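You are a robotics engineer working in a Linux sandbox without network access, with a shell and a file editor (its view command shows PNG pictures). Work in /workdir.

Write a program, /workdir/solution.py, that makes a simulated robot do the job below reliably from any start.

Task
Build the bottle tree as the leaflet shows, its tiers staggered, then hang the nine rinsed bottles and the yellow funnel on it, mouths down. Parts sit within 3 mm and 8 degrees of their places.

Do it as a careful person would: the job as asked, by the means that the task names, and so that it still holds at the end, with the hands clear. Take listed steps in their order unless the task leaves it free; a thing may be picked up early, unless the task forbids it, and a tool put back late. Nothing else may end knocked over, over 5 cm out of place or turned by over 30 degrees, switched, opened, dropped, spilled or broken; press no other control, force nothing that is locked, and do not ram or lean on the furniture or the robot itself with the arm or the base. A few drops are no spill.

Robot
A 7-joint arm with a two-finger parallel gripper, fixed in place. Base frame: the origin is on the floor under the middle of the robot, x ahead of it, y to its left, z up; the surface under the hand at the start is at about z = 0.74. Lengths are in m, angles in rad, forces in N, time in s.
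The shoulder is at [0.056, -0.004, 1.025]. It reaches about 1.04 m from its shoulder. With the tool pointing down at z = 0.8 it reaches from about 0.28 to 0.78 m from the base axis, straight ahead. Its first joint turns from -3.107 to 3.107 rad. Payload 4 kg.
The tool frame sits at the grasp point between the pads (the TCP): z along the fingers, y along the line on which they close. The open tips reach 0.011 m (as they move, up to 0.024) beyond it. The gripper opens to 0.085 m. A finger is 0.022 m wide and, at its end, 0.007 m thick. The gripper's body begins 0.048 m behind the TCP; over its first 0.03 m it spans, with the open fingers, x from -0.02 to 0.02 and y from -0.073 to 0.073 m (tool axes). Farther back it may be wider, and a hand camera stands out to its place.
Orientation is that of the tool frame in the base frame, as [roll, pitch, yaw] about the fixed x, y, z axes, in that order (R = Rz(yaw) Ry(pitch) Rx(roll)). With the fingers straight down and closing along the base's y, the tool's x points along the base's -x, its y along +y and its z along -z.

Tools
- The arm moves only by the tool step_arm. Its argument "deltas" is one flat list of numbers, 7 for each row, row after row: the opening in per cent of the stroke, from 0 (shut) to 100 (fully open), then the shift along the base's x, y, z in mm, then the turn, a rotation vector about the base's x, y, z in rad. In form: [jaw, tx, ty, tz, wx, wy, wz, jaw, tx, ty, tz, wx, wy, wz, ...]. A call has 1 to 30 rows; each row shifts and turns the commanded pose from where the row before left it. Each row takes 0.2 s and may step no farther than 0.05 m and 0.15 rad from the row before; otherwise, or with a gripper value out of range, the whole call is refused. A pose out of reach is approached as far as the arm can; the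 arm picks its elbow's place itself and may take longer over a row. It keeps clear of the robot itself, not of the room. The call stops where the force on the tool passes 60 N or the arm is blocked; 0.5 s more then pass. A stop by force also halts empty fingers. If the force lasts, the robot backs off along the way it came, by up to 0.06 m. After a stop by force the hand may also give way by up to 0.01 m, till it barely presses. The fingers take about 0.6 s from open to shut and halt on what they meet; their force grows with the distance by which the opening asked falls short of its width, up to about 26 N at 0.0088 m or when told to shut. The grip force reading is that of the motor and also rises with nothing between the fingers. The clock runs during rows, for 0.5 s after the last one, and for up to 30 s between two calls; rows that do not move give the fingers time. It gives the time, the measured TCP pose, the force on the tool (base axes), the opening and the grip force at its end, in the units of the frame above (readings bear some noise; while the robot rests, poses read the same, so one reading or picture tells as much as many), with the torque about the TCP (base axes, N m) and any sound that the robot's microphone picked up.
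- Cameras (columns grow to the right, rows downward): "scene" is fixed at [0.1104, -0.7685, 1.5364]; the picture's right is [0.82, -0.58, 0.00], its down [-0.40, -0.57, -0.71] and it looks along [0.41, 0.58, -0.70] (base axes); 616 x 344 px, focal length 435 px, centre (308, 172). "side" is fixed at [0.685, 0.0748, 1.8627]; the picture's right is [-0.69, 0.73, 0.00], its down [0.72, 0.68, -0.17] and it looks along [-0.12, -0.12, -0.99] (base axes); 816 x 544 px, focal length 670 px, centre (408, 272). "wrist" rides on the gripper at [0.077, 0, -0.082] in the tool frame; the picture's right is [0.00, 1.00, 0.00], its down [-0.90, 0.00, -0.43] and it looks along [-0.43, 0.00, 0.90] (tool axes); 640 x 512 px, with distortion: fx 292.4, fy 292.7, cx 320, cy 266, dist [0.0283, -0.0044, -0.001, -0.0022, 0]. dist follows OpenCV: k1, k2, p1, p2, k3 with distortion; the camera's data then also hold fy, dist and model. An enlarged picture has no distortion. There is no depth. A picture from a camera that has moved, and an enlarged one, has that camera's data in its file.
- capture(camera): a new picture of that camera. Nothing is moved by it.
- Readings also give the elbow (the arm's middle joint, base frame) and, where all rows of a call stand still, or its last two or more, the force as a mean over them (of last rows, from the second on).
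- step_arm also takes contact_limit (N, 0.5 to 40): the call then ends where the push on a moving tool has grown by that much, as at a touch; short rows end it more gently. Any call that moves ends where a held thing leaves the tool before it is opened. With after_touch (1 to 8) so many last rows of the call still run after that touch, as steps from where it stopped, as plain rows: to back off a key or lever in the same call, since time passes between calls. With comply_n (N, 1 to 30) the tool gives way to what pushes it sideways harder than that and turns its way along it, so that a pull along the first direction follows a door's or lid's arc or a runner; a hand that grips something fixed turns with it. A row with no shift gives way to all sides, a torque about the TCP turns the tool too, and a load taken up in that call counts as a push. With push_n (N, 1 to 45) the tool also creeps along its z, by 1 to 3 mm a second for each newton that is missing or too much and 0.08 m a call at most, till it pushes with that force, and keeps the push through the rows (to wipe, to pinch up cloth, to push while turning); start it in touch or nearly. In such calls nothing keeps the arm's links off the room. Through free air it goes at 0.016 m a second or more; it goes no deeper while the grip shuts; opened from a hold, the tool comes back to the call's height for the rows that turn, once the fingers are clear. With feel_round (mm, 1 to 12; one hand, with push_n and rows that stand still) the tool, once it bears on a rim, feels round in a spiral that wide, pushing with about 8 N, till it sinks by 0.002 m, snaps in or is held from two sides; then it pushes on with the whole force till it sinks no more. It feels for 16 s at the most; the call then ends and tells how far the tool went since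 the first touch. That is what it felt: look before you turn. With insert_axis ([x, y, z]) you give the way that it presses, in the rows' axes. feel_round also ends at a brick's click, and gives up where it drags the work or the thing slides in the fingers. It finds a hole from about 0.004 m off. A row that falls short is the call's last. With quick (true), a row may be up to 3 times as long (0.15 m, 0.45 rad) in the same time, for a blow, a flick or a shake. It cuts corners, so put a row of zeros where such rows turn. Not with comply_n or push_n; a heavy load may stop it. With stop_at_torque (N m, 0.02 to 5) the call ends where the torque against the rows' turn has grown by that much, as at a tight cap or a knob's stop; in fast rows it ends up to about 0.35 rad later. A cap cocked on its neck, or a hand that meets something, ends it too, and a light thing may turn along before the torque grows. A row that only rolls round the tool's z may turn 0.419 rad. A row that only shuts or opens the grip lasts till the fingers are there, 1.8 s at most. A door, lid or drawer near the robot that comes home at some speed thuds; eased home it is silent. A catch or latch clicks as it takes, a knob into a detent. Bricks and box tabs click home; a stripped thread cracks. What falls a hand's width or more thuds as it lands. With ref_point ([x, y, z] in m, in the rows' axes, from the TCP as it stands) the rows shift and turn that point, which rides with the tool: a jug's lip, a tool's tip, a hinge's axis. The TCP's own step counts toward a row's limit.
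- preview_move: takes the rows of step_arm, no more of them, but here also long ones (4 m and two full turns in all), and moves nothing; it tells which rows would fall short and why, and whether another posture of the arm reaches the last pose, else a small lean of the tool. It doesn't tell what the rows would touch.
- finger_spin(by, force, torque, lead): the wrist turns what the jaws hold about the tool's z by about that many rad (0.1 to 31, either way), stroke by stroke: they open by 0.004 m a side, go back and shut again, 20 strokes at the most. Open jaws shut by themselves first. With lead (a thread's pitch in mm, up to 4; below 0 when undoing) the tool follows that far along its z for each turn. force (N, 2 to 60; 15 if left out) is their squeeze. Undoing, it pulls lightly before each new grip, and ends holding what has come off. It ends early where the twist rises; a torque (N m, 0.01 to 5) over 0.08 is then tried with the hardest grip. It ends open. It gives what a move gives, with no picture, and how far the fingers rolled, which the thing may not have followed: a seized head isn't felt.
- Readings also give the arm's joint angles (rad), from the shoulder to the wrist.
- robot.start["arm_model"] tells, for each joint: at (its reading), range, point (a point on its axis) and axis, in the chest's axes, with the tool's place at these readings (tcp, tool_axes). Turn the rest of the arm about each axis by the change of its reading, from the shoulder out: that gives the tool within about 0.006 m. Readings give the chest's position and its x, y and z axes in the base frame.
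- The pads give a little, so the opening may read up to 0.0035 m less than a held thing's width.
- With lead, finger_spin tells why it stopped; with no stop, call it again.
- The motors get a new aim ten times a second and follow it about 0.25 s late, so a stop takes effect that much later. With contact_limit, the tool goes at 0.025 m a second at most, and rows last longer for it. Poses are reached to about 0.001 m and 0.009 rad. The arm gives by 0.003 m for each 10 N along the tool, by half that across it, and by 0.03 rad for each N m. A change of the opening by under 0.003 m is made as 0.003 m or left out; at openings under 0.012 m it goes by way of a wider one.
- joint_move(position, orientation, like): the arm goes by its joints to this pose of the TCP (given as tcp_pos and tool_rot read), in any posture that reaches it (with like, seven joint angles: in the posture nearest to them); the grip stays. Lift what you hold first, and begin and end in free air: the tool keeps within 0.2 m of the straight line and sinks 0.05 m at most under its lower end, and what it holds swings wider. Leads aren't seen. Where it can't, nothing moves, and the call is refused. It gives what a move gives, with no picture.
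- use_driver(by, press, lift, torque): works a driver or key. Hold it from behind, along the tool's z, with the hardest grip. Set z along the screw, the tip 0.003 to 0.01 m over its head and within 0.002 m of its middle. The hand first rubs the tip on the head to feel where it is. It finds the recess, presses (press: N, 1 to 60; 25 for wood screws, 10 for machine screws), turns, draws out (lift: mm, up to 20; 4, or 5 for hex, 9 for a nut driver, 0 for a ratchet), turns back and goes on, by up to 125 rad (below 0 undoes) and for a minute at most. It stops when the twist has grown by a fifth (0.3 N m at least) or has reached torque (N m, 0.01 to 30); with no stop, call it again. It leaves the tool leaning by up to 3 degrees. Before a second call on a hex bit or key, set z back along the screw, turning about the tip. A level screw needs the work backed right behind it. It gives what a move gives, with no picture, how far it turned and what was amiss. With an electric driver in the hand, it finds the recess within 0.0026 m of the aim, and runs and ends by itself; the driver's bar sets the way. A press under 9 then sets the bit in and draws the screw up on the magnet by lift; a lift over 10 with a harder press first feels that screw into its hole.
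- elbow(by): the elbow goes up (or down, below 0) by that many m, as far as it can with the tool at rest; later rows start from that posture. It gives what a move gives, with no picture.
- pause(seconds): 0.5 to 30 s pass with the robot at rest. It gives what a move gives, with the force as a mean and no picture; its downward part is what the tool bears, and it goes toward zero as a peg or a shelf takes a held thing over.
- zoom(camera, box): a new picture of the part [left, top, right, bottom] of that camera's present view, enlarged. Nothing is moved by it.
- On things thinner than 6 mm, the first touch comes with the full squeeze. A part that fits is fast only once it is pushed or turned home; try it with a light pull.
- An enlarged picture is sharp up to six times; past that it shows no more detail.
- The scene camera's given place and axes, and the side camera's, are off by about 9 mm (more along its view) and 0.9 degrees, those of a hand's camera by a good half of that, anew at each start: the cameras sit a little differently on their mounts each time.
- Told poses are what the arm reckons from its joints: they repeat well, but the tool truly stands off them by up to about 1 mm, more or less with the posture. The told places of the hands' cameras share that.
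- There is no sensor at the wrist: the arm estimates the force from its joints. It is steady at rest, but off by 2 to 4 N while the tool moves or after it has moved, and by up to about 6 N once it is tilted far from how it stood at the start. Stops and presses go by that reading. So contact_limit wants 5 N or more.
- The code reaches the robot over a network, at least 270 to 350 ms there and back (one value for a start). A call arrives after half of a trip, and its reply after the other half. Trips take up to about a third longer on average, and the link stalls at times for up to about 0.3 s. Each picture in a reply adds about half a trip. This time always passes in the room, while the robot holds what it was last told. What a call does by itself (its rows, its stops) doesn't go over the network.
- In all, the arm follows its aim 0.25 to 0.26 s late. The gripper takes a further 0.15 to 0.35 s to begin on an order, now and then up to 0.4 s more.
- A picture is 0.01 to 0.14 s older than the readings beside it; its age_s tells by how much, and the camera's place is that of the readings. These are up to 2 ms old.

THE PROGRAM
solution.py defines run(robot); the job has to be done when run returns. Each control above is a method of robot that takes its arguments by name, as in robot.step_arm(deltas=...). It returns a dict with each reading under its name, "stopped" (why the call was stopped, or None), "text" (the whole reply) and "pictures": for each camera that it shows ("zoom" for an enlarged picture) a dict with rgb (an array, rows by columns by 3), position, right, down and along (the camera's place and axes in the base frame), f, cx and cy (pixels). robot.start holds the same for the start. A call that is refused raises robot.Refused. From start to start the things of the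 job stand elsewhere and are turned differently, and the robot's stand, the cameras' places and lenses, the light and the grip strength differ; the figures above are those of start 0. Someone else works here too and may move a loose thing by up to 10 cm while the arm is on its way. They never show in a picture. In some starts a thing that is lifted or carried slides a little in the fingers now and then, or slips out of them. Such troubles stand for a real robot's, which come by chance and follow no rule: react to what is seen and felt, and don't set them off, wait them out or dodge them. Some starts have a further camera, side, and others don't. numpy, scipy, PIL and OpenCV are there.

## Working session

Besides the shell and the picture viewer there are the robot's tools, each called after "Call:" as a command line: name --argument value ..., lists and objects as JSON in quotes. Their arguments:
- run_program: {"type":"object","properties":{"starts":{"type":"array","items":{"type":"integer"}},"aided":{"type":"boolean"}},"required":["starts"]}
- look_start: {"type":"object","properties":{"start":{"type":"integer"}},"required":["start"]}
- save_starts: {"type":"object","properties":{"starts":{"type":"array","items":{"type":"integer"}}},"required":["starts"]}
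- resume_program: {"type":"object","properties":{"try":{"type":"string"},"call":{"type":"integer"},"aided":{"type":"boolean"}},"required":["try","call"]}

Start 0 reads:
time_s: 0.0
tcp_pos: [0.4581, 0.0404, 1.0852]
tool_rot: [3.142, 0.0, -3.142]
ft_force: [0.0, 0.0, 0.0]
moment: [0.0, 0.0, 0.0]
width: 0.0853
grip_force: 0.0
joint angles: [-0.75, 0.661, -1.588, 1.463, 0.665, 1.667, 2.372]
elbow: [0.237, -0.1811, 1.361]
chest position: [0.0002, 0.0001, 1.0247]
chest axes: [[1.0, 0.0004, 0.0], [-0.0004, 1.0, 0.0], [0.0, 0.0, 1.0]]
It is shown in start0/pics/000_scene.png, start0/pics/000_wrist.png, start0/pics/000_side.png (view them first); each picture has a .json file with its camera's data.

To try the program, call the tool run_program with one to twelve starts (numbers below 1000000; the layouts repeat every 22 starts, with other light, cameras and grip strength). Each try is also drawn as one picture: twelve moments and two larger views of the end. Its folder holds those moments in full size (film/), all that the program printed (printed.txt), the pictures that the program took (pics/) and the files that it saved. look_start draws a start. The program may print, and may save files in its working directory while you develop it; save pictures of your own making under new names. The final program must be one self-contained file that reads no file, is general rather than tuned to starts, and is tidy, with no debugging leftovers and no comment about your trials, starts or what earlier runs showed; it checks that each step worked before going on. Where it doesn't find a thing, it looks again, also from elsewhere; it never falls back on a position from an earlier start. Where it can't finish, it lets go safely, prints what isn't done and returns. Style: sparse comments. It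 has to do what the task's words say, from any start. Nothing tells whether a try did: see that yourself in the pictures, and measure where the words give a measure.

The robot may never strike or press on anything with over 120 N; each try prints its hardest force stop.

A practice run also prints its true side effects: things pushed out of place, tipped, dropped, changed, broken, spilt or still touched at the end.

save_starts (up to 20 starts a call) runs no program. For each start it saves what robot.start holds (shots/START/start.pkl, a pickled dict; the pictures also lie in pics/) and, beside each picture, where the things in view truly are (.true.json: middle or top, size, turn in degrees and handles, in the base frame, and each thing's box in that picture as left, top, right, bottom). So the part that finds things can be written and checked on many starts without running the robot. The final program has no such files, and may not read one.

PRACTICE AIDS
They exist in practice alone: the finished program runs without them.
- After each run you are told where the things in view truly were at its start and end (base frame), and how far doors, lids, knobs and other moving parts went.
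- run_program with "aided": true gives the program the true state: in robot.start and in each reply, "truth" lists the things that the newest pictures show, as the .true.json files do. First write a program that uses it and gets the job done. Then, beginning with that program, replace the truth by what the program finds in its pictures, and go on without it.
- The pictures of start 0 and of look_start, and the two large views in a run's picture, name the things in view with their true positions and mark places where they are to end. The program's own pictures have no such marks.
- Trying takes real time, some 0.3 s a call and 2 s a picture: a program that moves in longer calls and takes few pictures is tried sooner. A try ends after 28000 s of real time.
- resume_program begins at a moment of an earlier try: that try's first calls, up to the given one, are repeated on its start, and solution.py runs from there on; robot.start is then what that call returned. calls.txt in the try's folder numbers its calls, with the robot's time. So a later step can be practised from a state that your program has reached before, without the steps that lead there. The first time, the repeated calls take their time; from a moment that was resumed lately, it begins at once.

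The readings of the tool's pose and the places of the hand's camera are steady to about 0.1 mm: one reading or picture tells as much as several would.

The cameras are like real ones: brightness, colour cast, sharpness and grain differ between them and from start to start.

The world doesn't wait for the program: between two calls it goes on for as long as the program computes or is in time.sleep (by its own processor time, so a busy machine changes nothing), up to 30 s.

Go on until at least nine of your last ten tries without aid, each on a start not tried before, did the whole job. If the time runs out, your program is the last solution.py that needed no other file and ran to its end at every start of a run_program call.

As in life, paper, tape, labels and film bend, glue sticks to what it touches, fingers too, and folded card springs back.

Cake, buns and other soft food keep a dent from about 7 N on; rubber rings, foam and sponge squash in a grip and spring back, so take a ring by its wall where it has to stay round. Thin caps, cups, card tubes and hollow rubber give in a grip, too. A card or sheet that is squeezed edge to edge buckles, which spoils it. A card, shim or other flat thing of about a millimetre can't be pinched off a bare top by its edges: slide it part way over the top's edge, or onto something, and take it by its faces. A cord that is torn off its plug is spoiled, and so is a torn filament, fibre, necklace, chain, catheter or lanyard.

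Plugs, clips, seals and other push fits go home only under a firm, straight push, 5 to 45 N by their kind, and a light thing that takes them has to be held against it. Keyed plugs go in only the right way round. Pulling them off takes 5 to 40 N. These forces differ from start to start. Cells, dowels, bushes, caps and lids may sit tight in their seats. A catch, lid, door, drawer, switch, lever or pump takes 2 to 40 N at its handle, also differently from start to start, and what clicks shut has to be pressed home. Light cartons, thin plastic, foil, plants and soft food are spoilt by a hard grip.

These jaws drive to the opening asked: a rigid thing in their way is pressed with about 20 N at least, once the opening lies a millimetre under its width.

```bash
cd /workdir; ls -laR . | head -50; cat start0/pics/*.json; nproc; free -g; python3 -c "import cv2, scipy, numpy; print(cv2.__version__, scipy.__version__, numpy.__version__)"
```

```text
.:
total 16
drwxr-xr-x  4 agent agent 4096 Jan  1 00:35 .
drwxr-xr-x 22 root  root  4096 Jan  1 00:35 ..
drwxr-xr-x  2 agent agent 4096 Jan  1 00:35 pics
drwxr-xr-x  3 agent agent 4096 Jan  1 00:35 start0

./pics:
total 8
drwxr-xr-x 2 agent agent 4096 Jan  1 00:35 .
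drwxr-xr-x 4 agent agent 4096 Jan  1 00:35 ..

./start0:
total 12
drwxr-xr-x 3 agent agent 4096 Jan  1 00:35 .
drwxr-xr-x 4 agent agent 4096 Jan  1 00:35 ..
drwxr-xr-x 2 agent agent 4096 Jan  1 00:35 pics

./start0/pics:
total 1536
drwxr-xr-x 2 agent agent   4096 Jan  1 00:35 .
drwxr-xr-x 3 agent agent   4096 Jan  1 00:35 ..
-rw-r--r-- 1 agent agent    197 Jan  1  1970 000_scene.json
-rw-r--r-- 1 agent agent 348448 Jan  1  1970 000_scene.png
-rw-r--r-- 1 agent agent    196 Jan  1  1970 000_side.json
-rw-r--r-- 1 agent agent 755067 Jan  1  1970 000_side.png
-rw-r--r-- 1 agent agent    275 Jan  1  1970 000_wrist.json
-rw-r--r-- 1 agent agent 439598 Jan  1  1970 000_wrist.png
{"position": [0.1104, -0.7685, 1.5364], "right": [0.817, -0.5767, 0.0], "down": [-0.4048, -0.5735, -0.7122], "along": [0.4107, 0.5819, -0.702], "f": 435.0, "cx": 308.0, "cy": 172.0, "age_s": 0.021}{"position": [0.685, 0.0748, 1.8627], "right": [-0.6868, 0.7269, 0.0], "down": [0.7161, 0.6766, -0.1713], "along": [-0.1245, -0.1176, -0.9852], "f": 670.5, "cx": 408.0, "cy": 272.0, "age_s": 0.05}{"position": [0.3807, 0.0405, 1.1669], "right": [0.0006, 1.0, -0.0015], "down": [0.9026, 0.0001, 0.4306], "along": [0.4306, -0.0016, -0.9026], "f": 292.4, "cx": 320.0, "cy": 266.0, "fy": 292.7, "dist": [0.0283, -0.0044, -0.001, -0.0022, 0], "model": "radial", "age_s": 0.042}2
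               total        used        free      shared  buff/cache   available
Mem:               3           0           3           0           0           3
Swap:              0           0           0
4.12.0 1.16.1 2.3.5
```

View /workdir/start0/pics/000_scene.png

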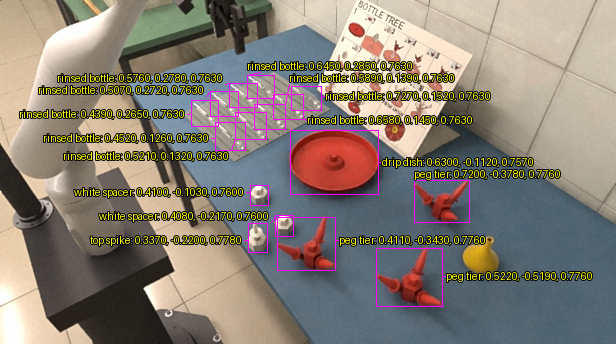

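View /workdir/start0/pics/000_wrist.png

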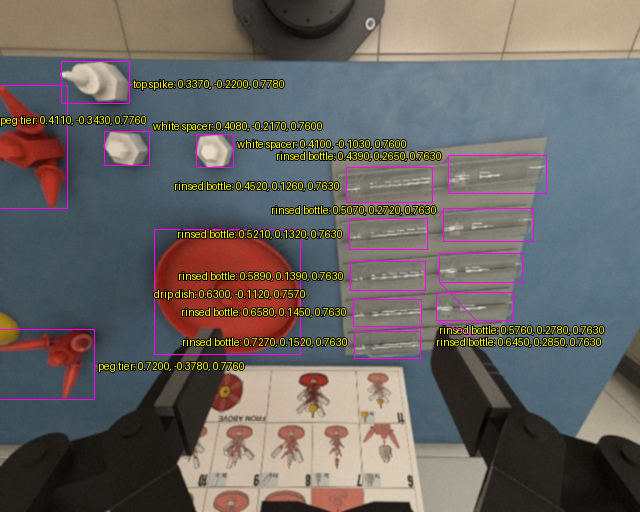

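View /workdir/start0/pics/000_side.png

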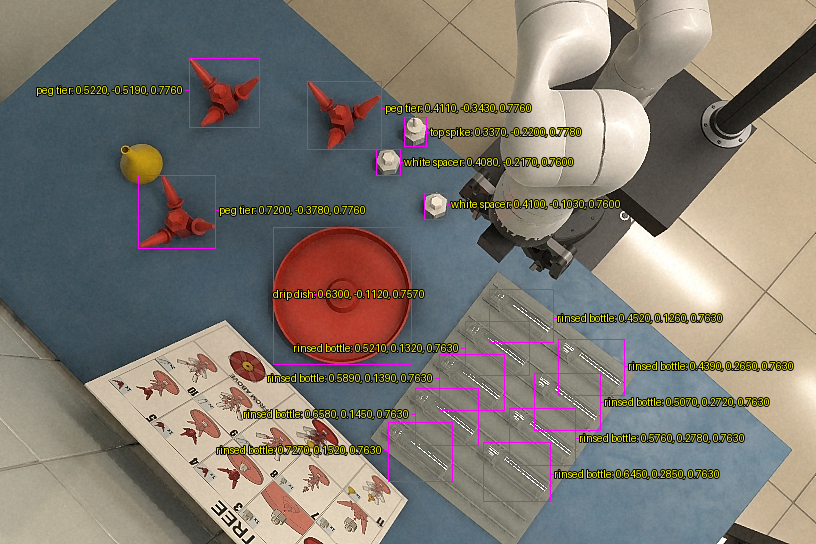

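Call:
save_starts --starts '[0,1,2,3,4,5,6,7,8,9,10,11]'

```text
shots/0: start.pkl, pics/000_scene.true.json, pics/000_wrist.true.json, pics/000_side.true.json
shots/1: start.pkl, pics/000_scene.true.json, pics/000_wrist.true.json, pics/000_side.true.json
shots/2: start.pkl, pics/000_scene.true.json, pics/000_wrist.true.json, pics/000_side.true.json
shots/3: start.pkl, pics/000_scene.true.json, pics/000_wrist.true.json, pics/000_side.true.json
shots/4: start.pkl, pics/000_scene.true.json, pics/000_wrist.true.json, pics/000_side.true.json
shots/5: start.pkl, pics/000_scene.true.json, pics/000_wrist.true.json, pics/000_side.true.json
shots/6: start.pkl, pics/000_scene.true.json, pics/000_wrist.true.json, pics/000_side.true.json
shots/7: start.pkl, pics/000_scene.true.json, pics/000_wrist.true.json, pics/000_side.true.json
shots/8: start.pkl, pics/000_scene.true.json, pics/000_wrist.true.json, pics/000_side.true.json
shots/9: start.pkl, pics/000_scene.true.json, pics/000_wrist.true.json, pics/000_side.true.json
shots/10: start.pkl, pics/000_scene.true.json, pics/000_wrist.true.json, pics/000_side.true.json
shots/11: start.pkl, pics/000_scene.true.json, pics/000_wrist.true.json, pics/000_side.true.json
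```

```bash
cd /workdir; ls -R shots/0; cat shots/0/pics/000_side.true.json; python3 -c "
import pickle
s=pickle.load(open('shots/0/start.pkl','rb'))
for k,v in s.items():
    if k=='pictures':
        for c,p in v.items():
            print(c,{a:(b if a!='rgb' else b.shape) for a,b in p.items()})
    else: print(k,':',v)
"
```

```text
shots/0:
pics
start.pkl

shots/0/pics:
000_scene.json
000_scene.png
000_scene.true.json
000_side.json
000_side.png
000_side.true.json
000_wrist.json
000_wrist.png
000_wrist.true.json
{"time_s": 0.0, "things": [{"name": "drip dish", "centre": [0.63, -0.112, 0.757], "size": [0.232, 0.232, 0.034], "yaw": 18.0, "tilt": 0, "foot_top_z": [0.74, 0.774], "box": [273, 227, 411, 364]}, {"name": "white spacer", "centre": [0.408, -0.217, 0.76], "size": [0.036, 0.042, 0.04], "yaw": 111.0, "tilt": 0, "foot_top_z": [0.74, 0.78], "box": [376, 149, 400, 175]}, {"name": "peg tier", "centre": [0.411, -0.343, 0.776], "size": [0.11, 0.126, 0.072], "yaw": -89.0, "tilt": 0, "foot_top_z": [0.74, 0.812], "box": [307, 81, 381, 149]}, {"name": "rinsed bottle", "centre": [0.452, 0.126, 0.763], "size": [0.039, 0.039, 0.108], "yaw": -175.0, "tilt": 90, "foot_top_z": [0.742, 0.785], "box": [489, 289, 553, 342]}, {"name": "rinsed bottle", "centre": [0.439, 0.265, 0.763], "size": [0.039, 0.039, 0.108], "yaw": -175.0, "tilt": 90, "foot_top_z": [0.742, 0.785], "box": [558, 339, 624, 395]}, {"name": "rinsed bottle", "centre": [0.521, 0.132, 0.763], "size": [0.039, 0.039, 0.108], "yaw": -175.0, "tilt": 90, "foot_top_z": [0.742, 0.785], "box": [465, 321, 529, 375]}, {"name": "peg tier", "centre": [0.522, -0.519, 0.776], "size": [0.11, 0.126, 0.072], "yaw": -94.0, "tilt": 0, "foot_top_z": [0.74, 0.812], "box": [189, 58, 259, 127]}, {"name": "rinsed bottle", "centre": [0.507,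 0.272, 0.763], "size": [0.039, 0.039, 0.108], "yaw": -175.0, "tilt": 90, "foot_top_z": [0.742, 0.785], "box": [534, 373, 600, 430]}, {"name": "rinsed bottle", "centre": [0.589, 0.139, 0.763], "size": [0.039, 0.039, 0.108], "yaw": -175.0, "tilt": 90, "foot_top_z": [0.742, 0.785], "box": [439, 354, 504, 410]}, {"name": "rinsed bottle", "centre": [0.576, 0.278, 0.763], "size": [0.039, 0.039, 0.108], "yaw": -175.0, "tilt": 90, "foot_top_z": [0.742, 0.785], "box": [509, 408, 575, 465]}, {"name": "peg tier", "centre": [0.72, -0.378, 0.776], "size": [0.11, 0.126, 0.072], "yaw": 119.0, "tilt": 0, "foot_top_z": [0.74, 0.812], "box": [138, 175, 215, 248]}, {"name": "rinsed bottle", "centre": [0.658, 0.145, 0.763], "size": [0.039, 0.039, 0.108], "yaw": -175.0, "tilt": 90, "foot_top_z": [0.742, 0.785], "box": [415, 388, 478, 445]}, {"name": "rinsed bottle", "centre": [0.645, 0.285, 0.763], "size": [0.039, 0.039, 0.108], "yaw": -175.0, "tilt": 90, "foot_top_z": [0.742, 0.785], "box": [483, 442, 550, 501]}, {"name": "rinsed bottle", "centre": [0.727, 0.152, 0.763], "size": [0.039, 0.039, 0.108], "yaw": -175.0, "tilt": 90, "foot_top_z": [0.742, 0.785], "box": [388, 422, 452, 481]}, {"name": "white spacer", "centre": [0.41, -0.103, 0.76], "size": [0.036, 0.042, 0.04], "yaw": 65.0, "tilt": 0, "foot_top_z": [0.74, 0.78], "box": [424, 193, 447, 219]}, {"name": "top spike", "centre": [0.337, -0.22, 0.778], "size": [0.036, 0.042, 0.076], "yaw": 126.0, "tilt": 0, "foot_top_z": [0.74, 0.816], "box": [404, 117, 426, 146]}]}stopped : None
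text : time_s: 0.0
tcp_pos: [0.4581, 0.0404, 1.0852]
tool_rot: [3.142, 0.0, -3.142]
ft_force: [0.0, 0.0, 0.0]
moment: [0.0, 0.0, 0.0]
width: 0.0853
grip_force: 0.0
joint angles: [-0.75, 0.661, -1.588, 1.463, 0.665, 1.667, 2.372]
elbow: [0.237, -0.1811, 1.361]
chest position: [0.0002, 0.0001, 1.0247]
chest axes: [[1.0, 0.0004, 0.0], [-0.0004, 1.0, 0.0], [0.0, 0.0, 1.0]]
time_s : 0.0
tcp_pos : [0.4581, 0.0404, 1.0852]
tool_rot : [3.142, 0.0, -3.142]
ft_force : [0.0, 0.0, 0.0]
moment : [0.0, 0.0, 0.0]
width : 0.0853
grip_force : 0.0
joint angles : [-0.75, 0.661, -1.588, 1.463, 0.665, 1.667, 2.372]
elbow : [0.237, -0.1811, 1.361]
chest position : [0.0002, 0.0001, 1.0247]
chest axes : [[1.0, 0.0004, 0.0], [-0.0004, 1.0, 0.0], [0.0, 0.0, 1.0]]
scene {'position': array([ 0.1104, -0.7685,  1.5364]), 'right': array([ 0.817 , -0.5767,  0.    ]), 'down': array([-0.4048, -0.5735, -0.7122]), 'along': array([ 0.4107,  0.5819, -0.702 ]), 'f': 435.0, 'cx': 308.0, 'cy': 172.0, 'age_s': 0.021, 'rgb': (344, 616, 3)}
wrist {'position': array([0.3807, 0.0405, 1.1669]), 'right': array([ 6.0e-04,  1.0e+00, -1.5e-03]), 'down': array([9.026e-01, 1.000e-04, 4.306e-01]), 'along': array([ 0.4306, -0.0016, -0.9026]), 'f': 292.4, 'cx': 320.0, 'cy': 266.0, 'fy': 292.7, 'dist': array([ 0.0283, -0.0044, -0.001 , -0.0022,  0.    ]), 'model': 'radial', 'age_s': 0.042, 'rgb': (512, 640, 3)}
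side {'position': array([0.685 , 0.0748, 1.8627]), 'right': array([-0.6868,  0.7269,  0.    ]), 'down': array([ 0.7161,  0.6766, -0.1713]), 'along': array([-0.1245, -0.1176, -0.9852]), 'f': 670.5, 'cx': 408.0, 'cy': 272.0, 'age_s': 0.05, 'rgb': (544, 816, 3)}
arm_model : {'at': [-0.74962, 0.66096, -1.58877, 1.46346, 0.66445, 1.66644, 2.3719], 'range': [[-3.05433, 3.05433], [-2.19911, 2.19911], [-3.05433, 3.05433], [0.03491, 2.53073], [-3.05433, 3.05433], [-2.04204, 2.04204], [-3.05433, 3.05433]], 'point': [[0.06, 0.0, -0.1284], [0.0563, -0.0039, 0.0], [0.1465, -0.0966, 0.1661], [0.2373, -0.1813, 0.3361], [0.3826, -0.0336, 0.3599], [0.4582, 0.0399, 0.37], [0.4581, 0.04, 0.2025]], 'axis': [[0.0, 0.0, 1.0], [0.6814, 0.7319, 0.0], [-0.4493, 0.4183, -0.7894], [-0.5899, 0.5246, 0.6138], [-0.7152, -0.6924, -0.0956], [-0.6955, 0.7185, 0.0], [-0.0001, 0.0, 1.0]], 'slides': [False, False, False, False, False, False, False], 'tcp': [0.4581, 0.04, 0.0605], 'tool_axes': [[-1.0, 0.0005, -0.0001], [0.0005, 1.0, 0.0], [0.0001, 0.0, -1.0]]}
```

Call:
save_starts --starts '[12,13,14,15,16,17,18,19,20,21]'

```text
shots/12: start.pkl, pics/000_scene.true.json, pics/000_wrist.true.json, pics/000_side.true.json
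shots/13: start.pkl, pics/000_scene.true.json, pics/000_wrist.true.json, pics/000_side.true.json
shots/14: start.pkl, pics/000_scene.true.json, pics/000_wrist.true.json, pics/000_side.true.json
shots/15: start.pkl, pics/000_scene.true.json, pics/000_wrist.true.json, pics/000_side.true.json
shots/16: start.pkl, pics/000_scene.true.json, pics/000_wrist.true.json, pics/000_side.true.json
shots/17: start.pkl, pics/000_scene.true.json, pics/000_wrist.true.json, pics/000_side.true.json
shots/18: start.pkl, pics/000_scene.true.json, pics/000_wrist.true.json, pics/000_side.true.json
shots/19: start.pkl, pics/000_scene.true.json, pics/000_wrist.true.json, pics/000_side.true.json
shots/20: start.pkl, pics/000_scene.true.json, pics/000_wrist.true.json, pics/000_side.true.json
shots/21: start.pkl, pics/000_scene.true.json, pics/000_wrist.true.json, pics/000_side.true.json
```

```bash
cd /workdir; cat > montage.py <<'E'
import pickle, numpy as np, cv2, sys
from PIL import Image
def load(i): return pickle.load(open(f'shots/{i}/start.pkl','rb'))
for cam,name,cols,sc in (('scene','m_scene',3,1),('wrist','m_wrist',3,1),('side','m_side',3,0.75)):
  for part in range(2):
    ims=[]
    for i in range(part*11,part*11+11):
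        s=load(i)
        if cam not in s['pictures']: print(i,'no',cam); continue
        im=s['pictures'][cam]['rgb'].copy()
        print(i,cam,im.shape,s['pictures'][cam]['position'],s['pictures'][cam]['f'], s['tcp_pos'] if cam=='wrist' else '')
        im=cv2.resize(im,(616,int(616*im.shape[0]/im.shape[1])))
        cv2.putText(im,str(i),(5,25),0,1,(255,255,0),2)
        ims.append(im)
    H=max(m.shape[0] for m in ims)
    ims=[np.pad(m,((0,H-m.shape[0]),(0,0),(0,0))) for m in ims]
    while len(ims)%cols: ims.append(np.zeros_like(ims[0]))
    Image.fromarray(np.vstack([np.hstack(ims[k:k+cols]) for k in range(0,len(ims),cols)])).save(f'pics/{name}{part}.jpg',quality=90)
E
python3 montage.py
```

```text
0 scene (344, 616, 3) [ 0.1104 -0.7685  1.5364] 435.0 
1 scene (344, 616, 3) [-0.1341 -0.8048  1.9684] 472.6 
2 scene (344, 616, 3) [ 0.2076 -0.8151  1.5843] 375.9 
3 scene (344, 616, 3) [ 0.0332 -0.8638  1.3803] 368.5 
4 scene (344, 616, 3) [0.0526 0.517  1.4448] 408.2 
5 scene (344, 616, 3) [ 0.0477 -0.7925  1.4489] 397.3 
6 scene (344, 616, 3) [ 0.877  -0.4674  1.4254] 407.4 
7 scene (344, 616, 3) [-0.0366 -0.8181  1.416 ] 406.8 
8 scene (344, 616, 3) [ 0.0934 -0.8442  1.4105] 472.2 
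9 scene (344, 616, 3) [0.2744 0.4039 1.7017] 361.2 
10 scene (344, 616, 3) [-0.1088  0.5546  1.4005] 440.6 
11 scene (344, 616, 3) [ 0.074  -0.6667  1.5693] 363.1 
12 scene (344, 616, 3) [ 0.1434 -0.855   1.5993] 335.4 
13 scene (344, 616, 3) [0.067  0.5504 1.407 ] 463.0 
14 scene (344, 616, 3) [ 0.0452 -0.8012  1.4829] 382.5 
15 scene (344, 616, 3) [-0.1165 -0.8598  1.8874] 472.6 
16 scene (344, 616, 3) [0.2323 0.7332 1.4181] 368.5 
17 scene (344, 616, 3) [ 0.8432 -0.3904  1.6197] 356.6 
18 scene (344, 616, 3) [-0.0652  0.5444  1.4797] 437.0 
19 scene (344, 616, 3) [ 0.1491 -0.8273  1.653 ] 329.7 
20 scene (344, 616, 3) [ 0.196  -0.8302  1.578 ] 330.5 
21 scene (344, 616, 3) [ 0.2038 -0.5573  1.6894] 338.2 
0 wrist (512, 640, 3) [0.3807 0.0405 1.1669] 292.4 [0.4581, 0.0404, 1.0852]
1 wrist (512, 640, 3) [ 0.4322 -0.19    1.0778] 292.4 [0.5089, -0.1893, 0.9964]
2 wrist (512, 640, 3) [0.2801 0.2899 1.1485] 292.4 [0.3565, 0.2895, 1.0668]
3 wrist (512, 640, 3) [ 0.4315 -0.1593  1.1048] 292.4 [0.5098, -0.1586, 1.0238]
4 wrist (512, 640, 3) [ 0.4328 -0.1897  1.0842] 292.4 [0.5094, -0.1892, 1.0026]
5 wrist (512, 640, 3) [ 0.4437 -0.1553  1.1071] 292.4 [0.5206, -0.1549, 1.0255]
6 wrist (512, 640, 3) [0.0563 0.4395 1.1138] 292.4 [0.1331, 0.4401, 1.0323]
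7 wrist (512, 640, 3) [ 0.3833 -0.0023  1.1641] 292.4 [0.4598, -0.0027, 1.0825]
8 wrist (512, 640, 3) [0.3134 0.3162 1.1195] 292.4 [0.3908, 0.3159, 1.038]
9 wrist (512, 640, 3) [ 0.3328 -0.2413  1.0767] 292.4 [0.4091, -0.2413, 0.9954]
10 wrist (512, 640, 3) [ 0.399  -0.2622  1.1112] 292.4 [0.4761, -0.2619, 1.0297]
11 wrist (512, 640, 3) [0.2967 0.2676 1.1587] 292.4 [0.3738, 0.2679, 1.0773]
12 wrist (512, 640, 3) [ 0.4412 -0.1618  1.0749] 292.4 [0.5185, -0.1617, 0.9935]
13 wrist (512, 640, 3) [0.3404 0.0878 1.17  ] 292.4 [0.4171, 0.0872, 1.0884]
14 wrist (512, 640, 3) [0.354  0.1617 1.1228] 292.4 [0.4312, 0.1615, 1.0411]
15 wrist (512, 640, 3) [ 0.3962 -0.0501  1.1403] 292.4 [0.473, -0.0507, 1.0587]
16 wrist (512, 640, 3) [ 0.3734 -0.0909  1.1258] 292.4 [0.4508, -0.0912, 1.0442]
17 wrist (512, 640, 3) [0.3535 0.1044 1.1704] 292.4 [0.431, 0.1048, 1.0888]
18 wrist (512, 640, 3) [ 3.8290e-01 -9.0000e-04  1.1687e+00] 292.4 [0.46, -0.0018, 1.0871]
19 wrist (512, 640, 3) [ 0.4036 -0.101   1.1174] 292.4 [0.4806, -0.1016, 1.0359]
20 wrist (512, 640, 3) [0.3714 0.103  1.1694] 292.4 [0.4485, 0.1033, 1.0878]
21 wrist (512, 640, 3) [0.2771 0.3458 1.074 ] 292.4 [0.3541, 0.3454, 0.9924]
0 side (544, 816, 3) [0.685  0.0748 1.8627] 670.5 
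1 side (544, 816, 3) [ 0.8681 -0.4331  2.1768] 663.6 
2 side (544, 816, 3) [ 0.6404 -0.0433  1.9372] 674.6 
3 side (544, 816, 3) [ 0.892  -0.1596  1.8036] 619.9 
4 side (544, 816, 3) [0.2292 0.1666 2.1677] 730.9 
5 side (544, 816, 3) [ 0.1637 -0.1138  2.2006] 747.3 
6 side (544, 816, 3) [ 0.3614 -0.1899  2.1733] 747.3 
7 side (544, 816, 3) [ 0.7607 -0.211   1.8799] 626.6 
8 side (544, 816, 3) [ 0.2307 -0.3194  1.8722] 691.3 
9 side (544, 816, 3) [ 0.1165 -0.3452  2.2016] 747.3 
10 side (544, 816, 3) [0.2404 0.036  1.8522] 655.0 
11 side (544, 816, 3) [ 0.1954 -0.1354  1.8501] 698.1 
12 side (544, 816, 3) [ 0.5828 -0.1716  2.2548] 747.3 
13 side (544, 816, 3) [ 0.2983 -0.4715  1.8443] 491.9 
14 side (544, 816, 3) [ 0.3455 -0.2189  1.8919] 689.6 
15 side (544, 816, 3) [ 0.1342 -0.2662  1.8417] 639.3 
16 side (544, 816, 3) [ 0.2934 -0.1231  1.9134] 683.8 
17 side (544, 816, 3) [ 0.4137 -0.3127  2.161 ] 747.3 
18 side (544, 816, 3) [0.226  0.1103 1.8763] 586.0 
19 side (544, 816, 3) [ 0.8736 -0.3056  1.8704] 507.5 
20 side (544, 816, 3) [ 0.2364 -0.2992  1.8532] 691.9 
21 side (544, 816, 3) [0.3037 0.0326 1.8675] 720.1 
```

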